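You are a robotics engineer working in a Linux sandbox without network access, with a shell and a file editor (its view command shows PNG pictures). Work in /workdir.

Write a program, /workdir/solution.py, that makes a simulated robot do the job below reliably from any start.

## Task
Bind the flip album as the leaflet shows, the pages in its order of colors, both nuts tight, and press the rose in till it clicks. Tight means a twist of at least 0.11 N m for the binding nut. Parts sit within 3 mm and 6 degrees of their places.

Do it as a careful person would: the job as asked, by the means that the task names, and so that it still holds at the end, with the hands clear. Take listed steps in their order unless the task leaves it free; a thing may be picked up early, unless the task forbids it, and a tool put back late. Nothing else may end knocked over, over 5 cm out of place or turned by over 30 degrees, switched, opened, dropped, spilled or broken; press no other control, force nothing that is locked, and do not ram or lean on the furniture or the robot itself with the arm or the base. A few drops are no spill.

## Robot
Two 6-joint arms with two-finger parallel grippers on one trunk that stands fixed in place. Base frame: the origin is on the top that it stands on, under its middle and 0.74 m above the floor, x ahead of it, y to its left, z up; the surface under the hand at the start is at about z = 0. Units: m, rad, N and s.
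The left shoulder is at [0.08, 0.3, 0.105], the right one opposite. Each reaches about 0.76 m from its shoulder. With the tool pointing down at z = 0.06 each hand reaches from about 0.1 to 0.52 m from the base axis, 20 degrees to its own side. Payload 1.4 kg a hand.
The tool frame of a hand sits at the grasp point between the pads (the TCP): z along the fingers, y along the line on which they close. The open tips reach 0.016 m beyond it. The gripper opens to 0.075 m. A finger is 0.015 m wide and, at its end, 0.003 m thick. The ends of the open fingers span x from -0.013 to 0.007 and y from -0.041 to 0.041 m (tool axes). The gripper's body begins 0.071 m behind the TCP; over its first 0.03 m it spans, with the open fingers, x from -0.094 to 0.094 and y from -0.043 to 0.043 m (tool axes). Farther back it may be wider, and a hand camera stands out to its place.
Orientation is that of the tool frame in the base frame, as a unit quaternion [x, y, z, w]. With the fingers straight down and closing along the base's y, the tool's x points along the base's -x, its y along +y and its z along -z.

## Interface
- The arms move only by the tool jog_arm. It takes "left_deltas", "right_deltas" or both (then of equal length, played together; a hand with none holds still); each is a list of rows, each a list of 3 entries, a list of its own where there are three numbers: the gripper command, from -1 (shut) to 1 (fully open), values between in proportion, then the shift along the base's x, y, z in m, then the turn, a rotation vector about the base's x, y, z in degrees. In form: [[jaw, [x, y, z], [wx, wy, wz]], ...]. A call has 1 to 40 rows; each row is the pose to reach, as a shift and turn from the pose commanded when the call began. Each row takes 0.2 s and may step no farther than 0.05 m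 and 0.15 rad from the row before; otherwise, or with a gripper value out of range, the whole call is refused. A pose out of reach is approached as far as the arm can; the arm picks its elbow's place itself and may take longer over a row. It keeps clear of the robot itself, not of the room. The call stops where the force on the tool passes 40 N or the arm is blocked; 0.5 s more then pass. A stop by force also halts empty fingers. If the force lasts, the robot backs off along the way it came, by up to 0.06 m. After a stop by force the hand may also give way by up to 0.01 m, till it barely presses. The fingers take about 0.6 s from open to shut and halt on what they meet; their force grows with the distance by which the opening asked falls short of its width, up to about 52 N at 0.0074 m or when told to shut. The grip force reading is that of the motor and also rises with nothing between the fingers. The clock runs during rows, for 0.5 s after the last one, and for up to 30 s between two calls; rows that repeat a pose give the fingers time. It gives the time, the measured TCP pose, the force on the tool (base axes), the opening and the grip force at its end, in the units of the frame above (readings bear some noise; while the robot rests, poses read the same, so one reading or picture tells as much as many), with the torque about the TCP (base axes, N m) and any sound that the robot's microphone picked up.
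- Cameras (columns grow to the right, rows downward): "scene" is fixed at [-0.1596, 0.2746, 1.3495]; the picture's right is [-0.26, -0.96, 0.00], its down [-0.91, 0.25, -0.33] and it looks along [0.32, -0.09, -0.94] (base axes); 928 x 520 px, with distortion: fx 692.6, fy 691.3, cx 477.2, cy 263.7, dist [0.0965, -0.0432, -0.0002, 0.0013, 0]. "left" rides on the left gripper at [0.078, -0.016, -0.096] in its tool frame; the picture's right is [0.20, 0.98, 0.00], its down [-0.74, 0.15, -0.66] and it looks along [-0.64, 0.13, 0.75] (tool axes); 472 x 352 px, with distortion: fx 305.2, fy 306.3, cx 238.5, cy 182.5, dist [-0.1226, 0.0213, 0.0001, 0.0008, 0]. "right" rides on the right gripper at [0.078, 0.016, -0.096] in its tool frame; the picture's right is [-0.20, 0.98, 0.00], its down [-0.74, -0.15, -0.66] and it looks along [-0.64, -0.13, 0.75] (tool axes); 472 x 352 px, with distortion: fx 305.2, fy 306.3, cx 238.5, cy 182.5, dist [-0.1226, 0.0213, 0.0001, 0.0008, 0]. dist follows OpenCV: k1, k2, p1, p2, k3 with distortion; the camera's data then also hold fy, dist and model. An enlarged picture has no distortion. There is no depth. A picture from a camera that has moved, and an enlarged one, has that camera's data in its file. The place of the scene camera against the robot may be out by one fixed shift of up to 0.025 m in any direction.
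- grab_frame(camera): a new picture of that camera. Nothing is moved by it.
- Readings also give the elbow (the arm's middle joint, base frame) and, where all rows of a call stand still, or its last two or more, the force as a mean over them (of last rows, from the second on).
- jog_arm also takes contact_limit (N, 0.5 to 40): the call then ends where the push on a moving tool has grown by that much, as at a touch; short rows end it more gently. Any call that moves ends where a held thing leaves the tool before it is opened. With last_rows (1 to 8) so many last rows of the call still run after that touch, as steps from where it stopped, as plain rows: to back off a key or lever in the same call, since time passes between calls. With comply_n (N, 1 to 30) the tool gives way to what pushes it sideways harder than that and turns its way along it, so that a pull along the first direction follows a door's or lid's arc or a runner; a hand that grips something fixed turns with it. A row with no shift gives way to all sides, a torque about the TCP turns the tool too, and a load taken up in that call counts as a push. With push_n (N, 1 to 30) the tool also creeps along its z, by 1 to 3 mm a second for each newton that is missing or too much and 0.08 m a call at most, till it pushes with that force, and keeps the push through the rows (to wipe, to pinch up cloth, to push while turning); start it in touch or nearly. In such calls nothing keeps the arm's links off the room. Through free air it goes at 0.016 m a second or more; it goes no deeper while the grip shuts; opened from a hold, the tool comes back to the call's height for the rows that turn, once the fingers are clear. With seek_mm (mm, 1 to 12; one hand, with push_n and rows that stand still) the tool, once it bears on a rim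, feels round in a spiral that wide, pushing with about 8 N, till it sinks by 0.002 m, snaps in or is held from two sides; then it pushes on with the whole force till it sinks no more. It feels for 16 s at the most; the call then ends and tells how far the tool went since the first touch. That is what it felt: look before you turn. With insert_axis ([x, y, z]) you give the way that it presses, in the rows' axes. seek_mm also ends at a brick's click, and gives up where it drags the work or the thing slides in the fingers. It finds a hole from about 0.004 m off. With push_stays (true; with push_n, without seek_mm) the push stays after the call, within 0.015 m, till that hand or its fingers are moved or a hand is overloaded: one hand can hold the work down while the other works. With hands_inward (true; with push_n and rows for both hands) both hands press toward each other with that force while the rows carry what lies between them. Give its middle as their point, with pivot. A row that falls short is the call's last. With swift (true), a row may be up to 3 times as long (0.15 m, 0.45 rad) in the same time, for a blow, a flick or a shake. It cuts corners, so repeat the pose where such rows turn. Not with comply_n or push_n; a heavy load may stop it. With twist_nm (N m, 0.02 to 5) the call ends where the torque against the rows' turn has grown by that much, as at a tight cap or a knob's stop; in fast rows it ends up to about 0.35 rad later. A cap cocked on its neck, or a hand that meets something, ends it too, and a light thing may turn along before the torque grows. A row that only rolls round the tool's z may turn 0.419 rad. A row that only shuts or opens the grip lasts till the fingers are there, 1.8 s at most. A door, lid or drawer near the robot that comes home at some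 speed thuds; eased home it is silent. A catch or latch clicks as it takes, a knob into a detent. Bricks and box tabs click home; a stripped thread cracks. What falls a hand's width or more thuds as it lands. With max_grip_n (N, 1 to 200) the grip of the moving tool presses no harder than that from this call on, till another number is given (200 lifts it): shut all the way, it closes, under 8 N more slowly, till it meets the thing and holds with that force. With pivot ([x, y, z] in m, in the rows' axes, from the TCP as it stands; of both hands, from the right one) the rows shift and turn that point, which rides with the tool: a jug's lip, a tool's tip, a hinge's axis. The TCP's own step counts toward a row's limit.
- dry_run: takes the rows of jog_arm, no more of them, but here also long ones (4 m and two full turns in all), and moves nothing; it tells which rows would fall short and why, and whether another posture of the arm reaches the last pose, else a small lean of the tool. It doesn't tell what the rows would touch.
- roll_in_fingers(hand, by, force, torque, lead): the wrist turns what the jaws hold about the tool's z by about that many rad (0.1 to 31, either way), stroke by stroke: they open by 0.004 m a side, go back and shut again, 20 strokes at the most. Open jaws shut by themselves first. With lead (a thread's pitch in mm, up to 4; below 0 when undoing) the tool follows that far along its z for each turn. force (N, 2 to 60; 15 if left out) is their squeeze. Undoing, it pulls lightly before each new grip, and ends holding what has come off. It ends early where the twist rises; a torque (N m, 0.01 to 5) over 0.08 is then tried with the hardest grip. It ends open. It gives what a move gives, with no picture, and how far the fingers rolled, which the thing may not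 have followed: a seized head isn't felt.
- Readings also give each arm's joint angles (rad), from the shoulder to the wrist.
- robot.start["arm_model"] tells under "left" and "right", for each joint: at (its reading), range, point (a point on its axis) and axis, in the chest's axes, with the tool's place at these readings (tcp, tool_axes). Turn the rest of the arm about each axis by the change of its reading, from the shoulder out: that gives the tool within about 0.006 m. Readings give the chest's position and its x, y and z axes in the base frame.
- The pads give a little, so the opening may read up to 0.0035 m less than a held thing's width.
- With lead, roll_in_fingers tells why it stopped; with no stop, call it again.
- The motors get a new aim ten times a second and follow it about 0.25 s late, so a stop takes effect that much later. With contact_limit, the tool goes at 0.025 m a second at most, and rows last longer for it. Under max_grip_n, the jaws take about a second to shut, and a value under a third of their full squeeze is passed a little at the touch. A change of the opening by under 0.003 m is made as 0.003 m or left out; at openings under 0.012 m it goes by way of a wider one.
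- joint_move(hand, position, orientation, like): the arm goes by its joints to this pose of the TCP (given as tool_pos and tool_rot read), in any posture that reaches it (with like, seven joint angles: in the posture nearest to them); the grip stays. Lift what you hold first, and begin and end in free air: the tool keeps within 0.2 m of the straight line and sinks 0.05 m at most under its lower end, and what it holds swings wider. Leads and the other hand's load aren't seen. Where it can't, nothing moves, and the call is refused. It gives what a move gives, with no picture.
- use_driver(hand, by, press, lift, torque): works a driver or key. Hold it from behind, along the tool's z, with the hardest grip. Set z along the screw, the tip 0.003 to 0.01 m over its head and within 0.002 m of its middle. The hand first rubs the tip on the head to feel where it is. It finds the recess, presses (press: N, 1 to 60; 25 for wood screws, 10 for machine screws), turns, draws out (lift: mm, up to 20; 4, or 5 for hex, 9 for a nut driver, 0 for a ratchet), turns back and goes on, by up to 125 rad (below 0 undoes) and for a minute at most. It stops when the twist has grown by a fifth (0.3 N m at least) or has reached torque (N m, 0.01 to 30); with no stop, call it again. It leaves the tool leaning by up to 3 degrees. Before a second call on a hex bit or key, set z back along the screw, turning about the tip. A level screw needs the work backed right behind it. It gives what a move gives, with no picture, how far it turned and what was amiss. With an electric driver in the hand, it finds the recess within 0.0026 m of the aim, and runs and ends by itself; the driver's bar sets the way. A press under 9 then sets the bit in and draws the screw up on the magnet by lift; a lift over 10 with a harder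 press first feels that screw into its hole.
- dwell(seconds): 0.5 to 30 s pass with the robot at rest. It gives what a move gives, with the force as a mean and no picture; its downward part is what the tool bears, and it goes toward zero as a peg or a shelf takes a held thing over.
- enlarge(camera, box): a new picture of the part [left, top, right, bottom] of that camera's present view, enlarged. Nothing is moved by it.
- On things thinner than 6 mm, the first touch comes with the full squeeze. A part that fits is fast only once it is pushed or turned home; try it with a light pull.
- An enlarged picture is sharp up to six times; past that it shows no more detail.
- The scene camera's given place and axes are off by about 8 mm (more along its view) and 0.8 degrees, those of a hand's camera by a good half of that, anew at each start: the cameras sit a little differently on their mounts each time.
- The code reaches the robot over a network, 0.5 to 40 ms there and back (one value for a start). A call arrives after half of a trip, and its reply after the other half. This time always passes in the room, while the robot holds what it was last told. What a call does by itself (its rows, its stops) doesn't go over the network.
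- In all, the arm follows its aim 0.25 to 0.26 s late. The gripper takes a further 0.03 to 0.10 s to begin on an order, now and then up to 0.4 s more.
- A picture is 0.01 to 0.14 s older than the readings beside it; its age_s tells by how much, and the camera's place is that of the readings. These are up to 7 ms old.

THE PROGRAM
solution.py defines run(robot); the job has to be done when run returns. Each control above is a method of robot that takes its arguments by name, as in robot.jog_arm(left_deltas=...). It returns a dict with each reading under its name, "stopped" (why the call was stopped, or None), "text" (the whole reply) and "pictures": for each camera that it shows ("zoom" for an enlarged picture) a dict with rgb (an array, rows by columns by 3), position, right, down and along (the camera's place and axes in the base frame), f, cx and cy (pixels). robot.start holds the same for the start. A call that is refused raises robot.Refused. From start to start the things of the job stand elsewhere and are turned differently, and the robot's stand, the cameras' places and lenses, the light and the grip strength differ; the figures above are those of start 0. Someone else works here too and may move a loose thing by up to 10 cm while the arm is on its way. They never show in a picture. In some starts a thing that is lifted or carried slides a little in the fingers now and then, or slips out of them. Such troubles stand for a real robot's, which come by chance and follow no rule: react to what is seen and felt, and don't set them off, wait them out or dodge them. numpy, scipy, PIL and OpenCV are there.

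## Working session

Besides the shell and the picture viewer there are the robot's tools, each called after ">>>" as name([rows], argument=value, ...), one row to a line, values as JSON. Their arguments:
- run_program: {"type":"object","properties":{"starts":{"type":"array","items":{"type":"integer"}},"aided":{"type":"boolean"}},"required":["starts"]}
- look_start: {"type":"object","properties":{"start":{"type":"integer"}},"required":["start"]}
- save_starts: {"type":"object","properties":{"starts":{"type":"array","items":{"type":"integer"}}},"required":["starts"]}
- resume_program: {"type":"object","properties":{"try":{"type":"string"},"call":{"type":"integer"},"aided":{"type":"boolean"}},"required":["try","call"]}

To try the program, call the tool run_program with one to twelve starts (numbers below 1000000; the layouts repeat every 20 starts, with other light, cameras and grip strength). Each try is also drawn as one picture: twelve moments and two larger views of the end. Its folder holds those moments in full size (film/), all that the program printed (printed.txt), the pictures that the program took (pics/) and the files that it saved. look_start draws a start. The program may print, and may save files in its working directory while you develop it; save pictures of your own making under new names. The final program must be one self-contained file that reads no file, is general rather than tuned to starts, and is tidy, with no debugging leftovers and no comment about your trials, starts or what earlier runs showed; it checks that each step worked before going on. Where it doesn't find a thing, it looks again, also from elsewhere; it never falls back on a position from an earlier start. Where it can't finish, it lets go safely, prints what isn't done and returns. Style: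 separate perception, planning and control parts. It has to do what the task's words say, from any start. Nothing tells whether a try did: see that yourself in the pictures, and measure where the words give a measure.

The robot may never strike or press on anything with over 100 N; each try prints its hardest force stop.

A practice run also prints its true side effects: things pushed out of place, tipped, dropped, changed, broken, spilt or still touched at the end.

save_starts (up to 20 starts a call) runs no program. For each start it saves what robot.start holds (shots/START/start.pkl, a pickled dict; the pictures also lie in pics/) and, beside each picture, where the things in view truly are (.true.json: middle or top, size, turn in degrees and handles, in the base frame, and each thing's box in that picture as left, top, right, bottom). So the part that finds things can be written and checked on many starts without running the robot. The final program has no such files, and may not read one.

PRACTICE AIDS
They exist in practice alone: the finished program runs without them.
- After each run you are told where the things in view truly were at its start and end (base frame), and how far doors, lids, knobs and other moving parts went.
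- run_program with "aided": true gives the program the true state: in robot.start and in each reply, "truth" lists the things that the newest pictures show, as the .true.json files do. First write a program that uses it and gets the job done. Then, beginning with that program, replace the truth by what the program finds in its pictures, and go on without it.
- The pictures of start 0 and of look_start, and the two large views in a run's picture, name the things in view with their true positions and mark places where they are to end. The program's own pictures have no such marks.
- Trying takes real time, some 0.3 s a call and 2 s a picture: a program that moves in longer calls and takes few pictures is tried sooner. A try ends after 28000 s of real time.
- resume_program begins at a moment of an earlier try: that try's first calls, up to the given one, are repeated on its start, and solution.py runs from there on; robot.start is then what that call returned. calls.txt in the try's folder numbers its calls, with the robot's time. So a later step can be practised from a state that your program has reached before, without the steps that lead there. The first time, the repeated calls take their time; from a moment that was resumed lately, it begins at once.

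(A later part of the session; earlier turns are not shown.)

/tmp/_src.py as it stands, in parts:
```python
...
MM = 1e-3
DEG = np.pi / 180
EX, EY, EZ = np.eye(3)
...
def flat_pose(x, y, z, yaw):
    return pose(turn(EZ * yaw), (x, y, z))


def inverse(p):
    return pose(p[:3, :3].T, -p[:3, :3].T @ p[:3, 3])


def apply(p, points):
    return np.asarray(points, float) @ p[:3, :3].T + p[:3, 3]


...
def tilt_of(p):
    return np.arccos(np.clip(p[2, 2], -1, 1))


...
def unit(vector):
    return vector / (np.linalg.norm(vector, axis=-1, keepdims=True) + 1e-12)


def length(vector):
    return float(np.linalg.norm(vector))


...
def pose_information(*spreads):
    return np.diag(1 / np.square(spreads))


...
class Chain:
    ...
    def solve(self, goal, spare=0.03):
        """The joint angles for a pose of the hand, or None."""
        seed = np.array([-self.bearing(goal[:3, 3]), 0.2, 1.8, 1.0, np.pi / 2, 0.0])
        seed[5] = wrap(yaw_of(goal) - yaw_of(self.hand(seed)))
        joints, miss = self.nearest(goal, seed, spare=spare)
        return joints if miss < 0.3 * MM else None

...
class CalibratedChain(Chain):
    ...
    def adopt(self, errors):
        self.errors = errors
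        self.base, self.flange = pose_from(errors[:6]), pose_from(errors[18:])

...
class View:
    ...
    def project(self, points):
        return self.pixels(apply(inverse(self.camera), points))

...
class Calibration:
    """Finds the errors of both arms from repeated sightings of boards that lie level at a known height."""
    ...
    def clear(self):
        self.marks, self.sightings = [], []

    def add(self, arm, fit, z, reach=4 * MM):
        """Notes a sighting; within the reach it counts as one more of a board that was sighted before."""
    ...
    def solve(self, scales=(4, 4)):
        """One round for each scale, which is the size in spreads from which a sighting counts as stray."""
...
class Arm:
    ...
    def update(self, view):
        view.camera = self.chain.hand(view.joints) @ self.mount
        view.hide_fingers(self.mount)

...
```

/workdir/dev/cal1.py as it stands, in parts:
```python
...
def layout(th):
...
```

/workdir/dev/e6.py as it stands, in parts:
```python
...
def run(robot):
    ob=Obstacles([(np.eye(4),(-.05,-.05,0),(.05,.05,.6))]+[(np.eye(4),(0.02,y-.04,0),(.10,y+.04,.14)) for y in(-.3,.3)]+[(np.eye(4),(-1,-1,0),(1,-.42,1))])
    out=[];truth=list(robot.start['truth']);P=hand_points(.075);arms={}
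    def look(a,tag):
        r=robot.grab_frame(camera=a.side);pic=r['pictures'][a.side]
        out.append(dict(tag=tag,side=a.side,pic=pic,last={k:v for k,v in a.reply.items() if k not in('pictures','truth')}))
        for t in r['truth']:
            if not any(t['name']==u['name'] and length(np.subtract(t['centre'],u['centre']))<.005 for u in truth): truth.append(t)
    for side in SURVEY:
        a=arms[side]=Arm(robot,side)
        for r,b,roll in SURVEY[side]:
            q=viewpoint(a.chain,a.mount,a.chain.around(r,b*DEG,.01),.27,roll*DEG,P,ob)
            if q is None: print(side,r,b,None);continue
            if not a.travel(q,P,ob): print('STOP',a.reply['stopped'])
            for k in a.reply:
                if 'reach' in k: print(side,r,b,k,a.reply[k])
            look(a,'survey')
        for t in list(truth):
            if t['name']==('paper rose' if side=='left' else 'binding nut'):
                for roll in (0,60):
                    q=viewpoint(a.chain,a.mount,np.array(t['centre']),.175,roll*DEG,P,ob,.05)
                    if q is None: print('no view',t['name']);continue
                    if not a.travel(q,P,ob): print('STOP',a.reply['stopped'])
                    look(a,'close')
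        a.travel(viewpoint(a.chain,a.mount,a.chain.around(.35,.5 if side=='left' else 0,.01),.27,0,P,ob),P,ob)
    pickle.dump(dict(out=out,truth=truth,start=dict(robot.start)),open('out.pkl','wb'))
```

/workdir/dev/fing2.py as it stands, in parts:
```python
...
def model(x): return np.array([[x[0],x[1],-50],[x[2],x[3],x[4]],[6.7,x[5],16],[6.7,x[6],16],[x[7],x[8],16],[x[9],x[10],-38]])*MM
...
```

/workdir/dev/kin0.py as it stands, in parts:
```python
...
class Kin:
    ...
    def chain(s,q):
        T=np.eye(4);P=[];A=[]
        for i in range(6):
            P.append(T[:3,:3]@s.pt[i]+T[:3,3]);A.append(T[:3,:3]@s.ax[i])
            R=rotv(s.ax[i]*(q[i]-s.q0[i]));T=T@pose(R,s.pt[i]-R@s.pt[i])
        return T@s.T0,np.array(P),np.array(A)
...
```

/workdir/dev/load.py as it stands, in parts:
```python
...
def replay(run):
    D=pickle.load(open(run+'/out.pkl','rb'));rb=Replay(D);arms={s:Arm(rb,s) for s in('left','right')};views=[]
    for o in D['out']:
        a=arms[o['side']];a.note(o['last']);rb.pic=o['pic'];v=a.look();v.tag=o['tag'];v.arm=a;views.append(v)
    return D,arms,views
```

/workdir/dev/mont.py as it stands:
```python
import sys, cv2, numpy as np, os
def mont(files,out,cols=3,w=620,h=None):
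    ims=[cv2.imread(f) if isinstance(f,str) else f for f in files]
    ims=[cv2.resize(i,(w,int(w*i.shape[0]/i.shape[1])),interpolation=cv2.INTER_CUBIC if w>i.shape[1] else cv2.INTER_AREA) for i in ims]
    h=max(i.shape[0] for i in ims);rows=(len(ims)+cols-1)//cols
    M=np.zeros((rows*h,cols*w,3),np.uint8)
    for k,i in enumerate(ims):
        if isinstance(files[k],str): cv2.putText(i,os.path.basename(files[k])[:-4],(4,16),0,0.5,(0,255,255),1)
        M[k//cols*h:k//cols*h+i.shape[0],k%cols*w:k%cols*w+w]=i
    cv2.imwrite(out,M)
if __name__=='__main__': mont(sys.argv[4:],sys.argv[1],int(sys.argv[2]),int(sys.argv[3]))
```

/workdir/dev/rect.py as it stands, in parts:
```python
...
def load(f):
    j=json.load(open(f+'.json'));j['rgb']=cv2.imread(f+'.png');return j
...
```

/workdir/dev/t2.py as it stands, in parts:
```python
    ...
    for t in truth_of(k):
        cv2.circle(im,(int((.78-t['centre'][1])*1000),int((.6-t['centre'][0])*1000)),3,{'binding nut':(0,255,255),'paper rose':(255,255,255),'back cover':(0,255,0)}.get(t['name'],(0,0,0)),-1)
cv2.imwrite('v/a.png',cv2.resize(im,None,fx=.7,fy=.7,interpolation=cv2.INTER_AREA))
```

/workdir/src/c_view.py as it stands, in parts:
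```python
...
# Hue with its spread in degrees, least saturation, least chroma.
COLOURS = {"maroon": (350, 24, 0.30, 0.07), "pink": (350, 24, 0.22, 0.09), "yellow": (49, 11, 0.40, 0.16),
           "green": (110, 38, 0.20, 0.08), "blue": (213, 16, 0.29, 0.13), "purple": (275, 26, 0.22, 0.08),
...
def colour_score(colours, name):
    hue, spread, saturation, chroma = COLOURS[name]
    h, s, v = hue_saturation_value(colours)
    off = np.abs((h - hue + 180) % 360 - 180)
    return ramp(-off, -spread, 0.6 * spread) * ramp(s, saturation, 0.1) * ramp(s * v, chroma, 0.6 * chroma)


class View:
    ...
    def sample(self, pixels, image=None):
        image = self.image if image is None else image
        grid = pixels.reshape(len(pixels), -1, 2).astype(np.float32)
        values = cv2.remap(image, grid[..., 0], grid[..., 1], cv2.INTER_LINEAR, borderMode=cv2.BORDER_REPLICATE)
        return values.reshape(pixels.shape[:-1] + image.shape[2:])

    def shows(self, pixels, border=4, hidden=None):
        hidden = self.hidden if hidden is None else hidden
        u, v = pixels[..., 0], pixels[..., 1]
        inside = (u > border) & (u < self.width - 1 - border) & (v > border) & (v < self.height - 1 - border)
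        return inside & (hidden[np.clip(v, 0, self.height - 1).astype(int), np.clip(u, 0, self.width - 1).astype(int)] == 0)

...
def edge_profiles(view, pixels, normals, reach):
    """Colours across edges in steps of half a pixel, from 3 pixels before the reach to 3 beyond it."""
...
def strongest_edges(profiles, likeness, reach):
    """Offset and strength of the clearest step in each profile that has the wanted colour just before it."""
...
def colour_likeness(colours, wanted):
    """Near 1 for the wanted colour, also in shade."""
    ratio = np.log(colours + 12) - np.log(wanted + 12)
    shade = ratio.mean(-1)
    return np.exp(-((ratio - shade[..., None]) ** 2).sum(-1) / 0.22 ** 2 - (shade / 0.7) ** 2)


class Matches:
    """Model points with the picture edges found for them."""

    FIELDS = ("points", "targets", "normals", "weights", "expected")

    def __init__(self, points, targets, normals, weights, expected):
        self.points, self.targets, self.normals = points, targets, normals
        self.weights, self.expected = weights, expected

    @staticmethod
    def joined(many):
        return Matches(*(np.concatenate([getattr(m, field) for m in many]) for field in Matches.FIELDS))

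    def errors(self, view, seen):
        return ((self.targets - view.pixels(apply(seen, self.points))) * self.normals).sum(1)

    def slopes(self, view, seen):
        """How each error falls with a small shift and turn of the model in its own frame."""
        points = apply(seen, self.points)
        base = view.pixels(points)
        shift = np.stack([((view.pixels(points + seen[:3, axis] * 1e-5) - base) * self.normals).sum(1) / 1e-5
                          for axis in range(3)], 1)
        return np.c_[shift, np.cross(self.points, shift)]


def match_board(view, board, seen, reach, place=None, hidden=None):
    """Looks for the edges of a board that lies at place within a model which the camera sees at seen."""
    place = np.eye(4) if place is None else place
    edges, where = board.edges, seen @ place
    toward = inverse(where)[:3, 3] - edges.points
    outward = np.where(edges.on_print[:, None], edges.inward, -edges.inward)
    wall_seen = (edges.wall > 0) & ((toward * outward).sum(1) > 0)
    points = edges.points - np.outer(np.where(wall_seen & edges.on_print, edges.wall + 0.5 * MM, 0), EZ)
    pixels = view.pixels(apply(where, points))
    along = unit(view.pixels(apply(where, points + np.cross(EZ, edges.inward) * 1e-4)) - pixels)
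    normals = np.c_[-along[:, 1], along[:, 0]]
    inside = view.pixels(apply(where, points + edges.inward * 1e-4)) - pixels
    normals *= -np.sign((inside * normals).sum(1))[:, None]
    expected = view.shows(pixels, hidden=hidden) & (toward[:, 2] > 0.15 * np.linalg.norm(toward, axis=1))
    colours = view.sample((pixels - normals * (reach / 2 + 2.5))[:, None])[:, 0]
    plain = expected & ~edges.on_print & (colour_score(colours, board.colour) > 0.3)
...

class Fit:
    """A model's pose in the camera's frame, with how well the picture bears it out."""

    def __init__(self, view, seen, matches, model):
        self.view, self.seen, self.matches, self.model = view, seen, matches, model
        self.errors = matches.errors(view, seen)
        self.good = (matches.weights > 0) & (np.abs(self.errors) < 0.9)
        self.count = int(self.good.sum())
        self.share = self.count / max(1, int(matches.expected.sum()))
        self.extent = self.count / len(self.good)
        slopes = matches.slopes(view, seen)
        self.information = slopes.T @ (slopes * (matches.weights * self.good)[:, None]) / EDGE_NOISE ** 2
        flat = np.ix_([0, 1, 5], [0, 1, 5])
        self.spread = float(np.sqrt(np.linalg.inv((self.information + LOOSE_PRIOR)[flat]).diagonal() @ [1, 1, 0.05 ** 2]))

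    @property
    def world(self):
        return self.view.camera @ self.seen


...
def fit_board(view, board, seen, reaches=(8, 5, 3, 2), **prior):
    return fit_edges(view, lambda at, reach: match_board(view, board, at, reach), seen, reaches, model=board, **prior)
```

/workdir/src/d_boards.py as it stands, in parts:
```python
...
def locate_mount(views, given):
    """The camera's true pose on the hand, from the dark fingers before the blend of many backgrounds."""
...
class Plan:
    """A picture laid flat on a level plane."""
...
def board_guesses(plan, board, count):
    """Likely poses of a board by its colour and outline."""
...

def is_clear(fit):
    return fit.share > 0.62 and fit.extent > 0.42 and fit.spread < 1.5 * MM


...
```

View /workdir/v/a.png

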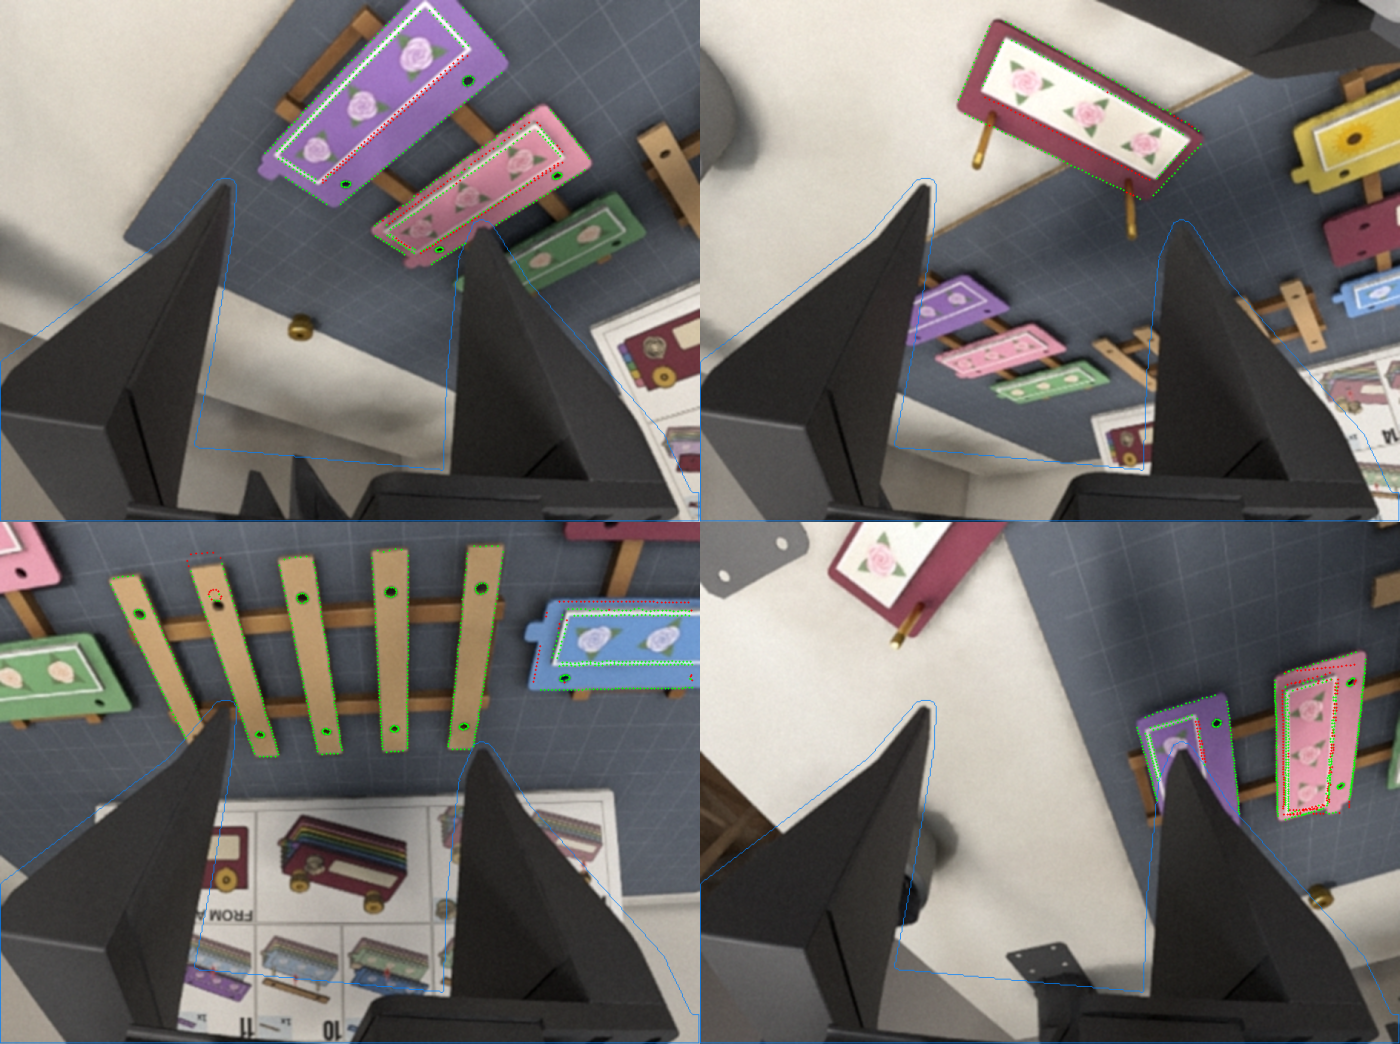

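```bash
cd /workdir && cat > src/b_parts.py <<'E'
# ------------------------------------------------------------------------------------------- part models
# A board's frame lies in the middle of its underside: x along it, y toward its spine, z up.

MAT_TOP = 6 * MM
REST_TOP = 15 * MM
HALF_LENGTH = 65 * MM
HOLE_X = 45 * MM
HOLE_Y = 20 * MM
POST_TOP = 53 * MM
ROSE_HOLE = np.array([40, -10, 4]) * MM
TAB_Y = {"pink": 16, "yellow": 7.25, "green": -1.5, "blue": -10.25, "purple": -19}


class Edges:
    """Groups of points on the edges of a board, each with the direction in which the board's own colour lies."""

    def __init__(self, groups):
        rows = np.vstack(groups)
        self.points = rows[:, :3] * MM
        self.inward = np.c_[rows[:, 3:5], np.zeros(len(rows))]
        self.wall = rows[:, 5] * MM
        self.on_print = rows[:, 6] > 0
        self.group = np.concatenate([np.full(len(group), index) for index, group in enumerate(groups)])
        self.weight = np.sqrt(15 / np.bincount(self.group))[self.group] * np.where(self.on_print, 0.6, 1.0)

    @staticmethod
    def line(a, b, z, inward, wall=0.0, on_print=False):
        a, b = np.array(a, float), np.array(b, float)
        count = max(6, int(length(b - a) / 2.5))
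        along = (np.arange(count)[:, None] + 0.5) / count
        return np.c_[a + (b - a) * along, np.tile([z, *inward, wall, on_print], (count, 1))]

    @staticmethod
    def box(x0, x1, y0, y1, z, corner, colour_inside=True, **more):
        s = 1 if colour_inside else -1
        return [Edges.line((x0 + corner, y0), (x1 - corner, y0), z, (0, s), **more),
                Edges.line((x0 + corner, y1), (x1 - corner, y1), z, (0, -s), **more),
                Edges.line((x0, y0 + corner), (x0, y1 - corner), z, (s, 0), **more),
                Edges.line((x1, y0 + corner), (x1, y1 - corner), z, (-s, 0), **more)]

    @staticmethod
    def hole(x, y, radius, z):
        angle = np.arange(14) * 2 * np.pi / 14
        out = np.c_[np.cos(angle), np.sin(angle)]
        return [np.c_[out * radius + (x, y), np.full(14, z), out, np.zeros((14, 2))]]


def patch(xs, ys, z):
    return np.array([(x, y, z) for x in xs for y in ys], float).reshape(-1, 3) * MM


class Board:
    """A flat part: cover, page or spacer. Sizes are given in mm.

    Besides its edges it has points that show its colour and, on a cover, points that lie on light paper.
    """

    def __init__(self, name, colour, half_width, thickness, panel=0.0):
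        self.name, self.colour = name, colour
        self.half_width, self.thickness, self.height = half_width * MM, thickness * MM, (thickness + panel) * MM
        self.hole_y = 0.0 if name == "spacer" else HOLE_Y
        top = thickness + panel + 0.5
        groups = Edges.box(-65, 65, -half_width, half_width, thickness, 1.5 if name == "spacer" else 5, wall=thickness)
        self.coloured, self.light = patch(range(-30, 31, 10), [self.hole_y / MM], thickness), patch([], [], 0)
        if name != "back":
            groups += Edges.hole(-45, self.hole_y / MM, 2.9, thickness) + Edges.hole(45, self.hole_y / MM, 2.9, thickness)
        if name in TAB_Y:
            groups[3] = groups[3][np.abs(groups[3][:, 1] - TAB_Y[name]) > 7.5]
            groups += Edges.box(-54.3, 54.3, -21.95, 6.3, top, 2, on_print=True)
            groups += Edges.box(-56, 56, -23.8, 8.05, top, 2, False, wall=panel, on_print=True)
            self.coloured = np.vstack([self.coloured, patch((-20, -17, 17, 20), (-17, -14, -2, 1), top)])
        elif name == "back":
            groups += Edges.box(-56, 56, -23.8, 8.05, top, 2, False, wall=panel, on_print=True)
            self.light = patch((-52, -20, -17, 17, 20, 52), (-18, 2), top)
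        elif name == "front":
            groups += Edges.hole(40, -10, 3.2, thickness)
            groups += Edges.box(-57.1, 19.1, -20.05, 2.15, top, 3, False, on_print=True)
            self.coloured = np.vstack([self.coloured, patch((25, 57), (-18, -8, 2), thickness)])
            self.light = patch(range(-50, 15, 9), (-18, 0), top)
        self.edges = Edges(groups)

    def corners(self, margin=0.0):
        x, y = HALF_LENGTH + margin, self.half_width + margin
        return np.array([(sx * x, sy * y, z) for z in (0, self.thickness) for sx in (-1, 1) for sy in (-1, 1)])

    def holes(self):
        return np.array([(x, self.hole_y, 0) for x in (-HOLE_X, HOLE_X)])


BOARDS = {board.name: board for board in (
    Board("back", "red", 28, 4, 4), Board("front", "red", 28, 4), Board("spacer", "wood", 8, 4),
    Board("purple", "purple", 28, 3), Board("pink", "red", 28, 3, 4),
    *(Board(name, name, 28, 3, 4) for name in ("yellow", "green", "blue")))}


E
python3 - <<'E'
p='/workdir/src/c_view.py';s=open(p).read()
s=s.replace('''"maroon": (350, 24, 0.30, 0.07), "pink": (350, 24, 0.22, 0.09),''','''"red": (350, 24, 0.22, 0.07),''')
a=s.index("class Matches");b=s.index("class Fit")
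s=s[:a]+'''class Matches:
    """Model points with the picture edges found for them. Points of one edge form a group."""

    def __init__(self, points, targets, normals, weights, expected, groups=None):
        self.points, self.targets, self.normals = points, targets, normals
        self.weights, self.expected = weights, expected
        self.groups = np.zeros(len(points), int) if groups is None else groups

    @staticmethod
    def joined(many):
        fields = [np.concatenate([getattr(part, field) for part in many])
                  for field in ("points", "targets", "normals", "weights", "expected")]
        return Matches(*fields, np.concatenate([part.groups + 20 * index for index, part in enumerate(many)]))

    def errors(self, view, seen):
        return ((self.targets - view.pixels(apply(seen, self.points))) * self.normals).sum(1)

    def slopes(self, view, seen):
        """How each error falls with a small shift and turn of the model in its own frame."""
        moved = view.pixels(apply(seen, self.points + np.vstack([np.zeros(3), np.eye(3) * 1e-5])[:, None]))
        shift = ((moved[1:] - moved[0]) * self.normals).sum(2).T / 1e-5
        return np.c_[shift, np.cross(self.points, shift)]


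def match_board(view, board, seen, reach, place=None, hidden=None):
    """Looks for the edges of a board that lies at place within a model which the camera sees at seen."""
    place = np.eye(4) if place is None else place
    edges, where = board.edges, seen @ place
    toward = inverse(where)[:3, 3] - edges.points
    pixels, ahead, inside, foot = view.pixels(apply(where, edges.points + np.stack(
        [0 * edges.inward, np.cross(EZ, edges.inward) * 1e-4, edges.inward * 1e-4, -np.outer(edges.wall, EZ)])))
    normals = unit(ahead - pixels)[:, ::-1] * (-1, 1)
    normals *= -np.sign(((inside - pixels) * normals).sum(1))[:, None]
    wall_width = ((foot - pixels) * normals).sum(1) * np.where(edges.on_print, -1, 1)
    expected = (view.shows(pixels, hidden=hidden) & (toward[:, 2] > 0.15 * np.linalg.norm(toward, axis=1))
                & ~(edges.on_print & (wall_width > 0.5)))
    colours = view.sample((pixels - normals * (reach / 2 + 2.5))[:, None])[:, 0]
    plain = expected & ~edges.on_print & (colour_score(colours, board.colour) > 0.3)
    weights, offsets = np.zeros((2, len(pixels)))
    if plain.sum() >= 6:
        profiles = edge_profiles(view, pixels, normals, reach)
        offsets, strength = strongest_edges(profiles, colour_likeness(profiles, np.median(colours[plain], 0)), reach)
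        weights = edges.weight * np.where(wall_width > 0.5, 0.3, 1.0) * (expected & (strength > 2.5))
    return Matches(apply(place, edges.points), pixels + normals * offsets[:, None], normals, weights, expected, edges.group)


'''+s[b:]
s=s.replace('''        self.count = int(self.good.sum())
        self.share = self.count / max(1, int(matches.expected.sum()))
        self.extent = self.count / len(self.good)
''','''        self.count = int(self.good.sum())
        self.extent = self.count / len(self.good)
        shown = np.bincount(matches.groups, matches.expected)
        found = np.bincount(matches.groups, self.good)
        self.share = float((found / np.maximum(shown, 8)).sum() / max(np.minimum(shown / 8, 1).sum(), 1))
''')
open(p,'w').write(s)
p='/workdir/src/d_boards.py';s=open(p).read()
a=s.index("def is_clear")
s=s[:a]+'''def looks_right(view, board, seen):
    """Whether the colours within the outline are those of the board."""
    for points, wanted in ((board.coloured, True), (board.light, False)):
        pixels = view.pixels(apply(seen, points))
        pixels = pixels[view.shows(pixels)]
        if len(pixels) > 2 and np.mean((colour_score(view.sample(pixels[:, None]), board.colour) > 0.2) == wanted) < 0.65:
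            return False
    return True


def is_clear(fit):
    return fit.share > 0.72 and fit.extent > 0.4 and fit.spread < 1.0 * MM and looks_right(fit.view, fit.model, fit.seen)


def lying_prior(slack):
    """How far a board on the table is taken to be from a guess; slack is for an arm not yet calibrated."""
    return pose_information(0.02, 0.02, 8 * MM * slack, 2.5 * DEG * slack, 2.5 * DEG * slack, 0.3)


def find_boards(view, names, slack=1.0):
    """Fits of those of the named boards that a picture shows clearly."""
    plan, guesses, found = Plan(view, 0.015), {}, []
    for board in (BOARDS[name] for name in names):
        if board.colour not in guesses:
            guesses[board.colour] = board_guesses(plan, board, 6 if board.name == "spacer" else 3)
        for guess in guesses[board.colour]:
            for yaw in (0,) if board.name == "spacer" else (0, np.pi):
                seen = inverse(view.camera) @ guess @ flat_pose(0, 0, 0, yaw)
                fit = fit_board(view, board, seen, (9, 6, 4, 2.5, 2), information=lying_prior(slack))
                if is_clear(fit) and abs(fit.world[2, 3] - 0.012) < 0.02 * slack:
                    found.append(fit)
    kept = []
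    for fit in sorted(found, key=lambda fit: -fit.share):
        if all(length(fit.world[:3, 3] - other.world[:3, 3]) > 15 * MM for other in kept):
            kept.append(fit)
    return kept


'''
open(p,'w').write(s)
E
cat > dev/t3.py <<'E'
from load import *
from cal1 import layout
for run in sys.argv[1:]:
    D,arms,views=replay(run);t0=time.time();S=[v for v in views if v.tag=='survey'];txt=''
    for a in arms.values():
        f=locate_mount([v for v in S if v.arm is a],a.given_mount);a.mount=inverse(f.seen)
        for v in views:
            if v.arm is a: a.update(v)
    cal=Calibration(list(arms.values()));ns=[]
    F=[f for v in S for f in find_boards(v,[n for n in BOARDS if n not in('spacer','back')],3) if f.extent>.55];ns.append([sum(f.view.arm is a for f in F) for a in arms.values()])
    for f in F: cal.add(f.view.arm,f,REST_TOP,.1)
    cal.solve((300,100,30,10,5));cal.clear()
    F=[f for v in S for f in find_boards(v,BOARDS)];ns.append([sum(f.view.arm is a for f in F) for a in arms.values()])
    for f in F:
        if f.model.name!='back': cal.add(f.view.arm,f,REST_TOP,.015)
    cal.solve((10,4,4))
    lay=layout([t for t in D['truth']]);b=[t for t in D['truth'] if t['name']=='back cover'][0];lay.append(('back',flat_pose(*b['centre'][:2],b['centre'][2]-.0265,b['yaw']*DEG)))
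    E=[];wrong=[]
    for f in F:
        W=min([W for n,W in lay if n==f.model.name],key=lambda W:length(W[:3,3]-f.world[:3,3]));e=(f.world[:3,3]-W[:3,3])*1e3
        if length(e)>20 or abs(e[2])>4: wrong.append('%s %s %.2f %.2f v%d'%(f.model.name,e.round(),f.share,f.extent,S.index(f.view)))
        else: E.append(np.r_[e,tilt_of(f.world)/DEG,f.share,f.model.name=='back'])
    E=np.array(E);B=E[E[:,5]>0];E=E[E[:,5]==0]
    print(run[-7:],'%.0fs'%(time.time()-t0),ns,'marks',len(cal.marks),'mean',E.mean(0)[:5].round(2),'sd',E.std(0)[:3].round(1),'back',B[:,2:5].round(1).tolist(),'missing',[n for n in BOARDS if not any(f.model.name==n for f in F)],wrong[:3])
    pickle.dump({s:(a.mount,a.chain.errors) for s,a in arms.items()},open(run+'/cal.pkl','wb'))
E
sed -i 's/^np.set_printoptions.*/np.set_printoptions(suppress=True,linewidth=200,precision=2)\ncv2.setNumThreads(1)/' dev/load.py
export OMP_NUM_THREADS=1; ls -d runs/009_* | xargs -P2 -n5 python3 dev/t3.py
```

```text
_start2 14s [[13, 6], [34, 15]] marks 11 mean [-8.78  8.16 -0.13  0.65  0.99] sd [2.6 1.1 0.9] back [[1.2, 0.5, 1.0], [0.4, 0.1, 1.0]] missing [] []
_start4 17s [[11, 11], [30, 17]] marks 12 mean [-7.01  5.96  0.14  0.47  0.99] sd [2.3 1.2 0.8] back [[-0.1, 2.8, 1.0], [1.2, 3.3, 1.0]] missing [] ['spacer [54.  5. -2.] 0.78 0.48 v2', 'pink [-1.  6. -4.] 0.96 0.52 v15']
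_start5 15s [[13, 5], [29, 11]] marks 11 mean [-3.02 -3.61  0.02  0.52  0.99] sd [1.9 1.1 1.1] back [] missing ['back'] []
_start6 17s [[13, 10], [31, 16]] marks 11 mean [ 5.85 -0.22  0.15  0.57  0.98] sd [1.  0.6 0.8] back [[-0.1, 3.5, 0.9]] missing [] []
_start9 15s [[15, 8], [34, 16]] marks 11 mean [-4.    8.66 -0.67  0.52  0.99] sd [3.4 1.9 0.9] back [[0.0, 0.9, 0.9], [-0.7, 0.3, 1.0]] missing [] []
_start0 14s [[13, 6], [33, 12]] marks 11 mean [-6.89  5.68  0.1   0.55  0.97] sd [2.9 1.3 0.7] back [[-1.1, 2.5, 1.0], [0.2, 2.7, 0.9]] missing [] []
start11 16s [[14, 9], [31, 16]] marks 11 mean [ 0.31 -5.03 -0.29  0.52  0.99] sd [2.8 1.3 0.9] back [[0.1, 3.9, 1.0]] missing [] ['yellow [ 7. -7.  4.] 0.76 0.41 v6']
start13 15s [[10, 10], [26, 19]] marks 11 mean [-10.38   5.05  -0.23   0.5    1.  ] sd [2.4 1.6 0.8] back [[-0.8, 0.8, 1.0]] missing [] []
start14 16s [[14, 10], [29, 27]] marks 12 mean [-6.92 -7.76 -0.19  0.5   0.99] sd [3.1 1.6 1.2] back [[0.5, 1.2, 1.0], [1.4, 1.9, 1.0]] missing [] ['back [  2. -11.   6.] 1.00 0.78 v13', 'spacer [-22.  -8.  -3.] 0.76 0.41 v14']
start18 17s [[11, 9], [27, 23]] marks 11 mean [ 5.76 -1.85  0.3   0.77  0.96] sd [2.1 1.3 0.9] back [[3.3, 2.0, 1.0], [2.2, 0.4, 1.0]] missing [] []
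```

```bash
cd /workdir && sed -i 's/fit.share > 0.72 and/fit.share > 0.84 and/' src/d_boards.py && cat >> dev/load.py <<'E'
def calibrated(run):
    from cal1 import layout
    D,arms,views=replay(run);C=pickle.load(open(run+'/cal.pkl','rb'))
    for s,a in arms.items():
        a.mount=C[s][0];a.chain.adopt(C[s][1])
        for v in views:
            if v.arm is a: a.update(v)
    if 'G' not in C:
        lay=dict(layout(D['truth']));F=[f for v in views[:10] for f in find_boards(v,['yellow','purple','green','front','blue'])]
        A=np.array([complex(*lay[f.model.name][:2,3]) for f in F]);B=np.array([complex(*f.world[:2,3]) for f in F]);z=((B-B.mean())*np.conj(A-A.mean())).sum();z/=abs(z);t=B.mean()-z*A.mean()
        C['G']=flat_pose(t.real,t.imag,0,np.angle(z));C['boards']=[(n,C['G']@W) for n,W in layout(D['truth'])];pickle.dump(C,open(run+'/cal.pkl','wb'))
    D['G']=C['G'];D['boards']=C['boards']
    return D,arms,views
E
cat > dev/t5.py <<'E'
from load import *
rows=[]
for run in sorted(glob.glob('runs/009_*')):
    D,arms,views=calibrated(run);row=[]
    for name,n in (('paper rose',4),('binding nut',5)):
        c=[]
        for t in D['truth']:
            if t['name']!=name: continue
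            P=apply(D['G'],t['centre'])
            for v in views:
                px=v.project(P);d=length(P-v.camera[:3,3])
                if v.shows(px,12) and d<.4 and apply(inverse(v.camera),P)[2]>.6*d: c.append((d,cv2.resize(cv2.getRectSubPix(v.rgb,(int(305*.05/d),)*2,tuple(px)),(130,130),interpolation=cv2.INTER_CUBIC)[...,::-1]))
        c.sort(key=lambda x:x[0]);c=[x[1] for x in c[:n]];row+=c+[np.zeros((130,130,3),np.uint8)]*(n-len(c))
    r=np.hstack(row);cv2.putText(r,run[14:],(2,14),0,.5,(0,255,255));rows.append(r)
cv2.imwrite('v/a.png',np.vstack(rows))
E
python3 dev/t5.py
```

```text
(no output)
```

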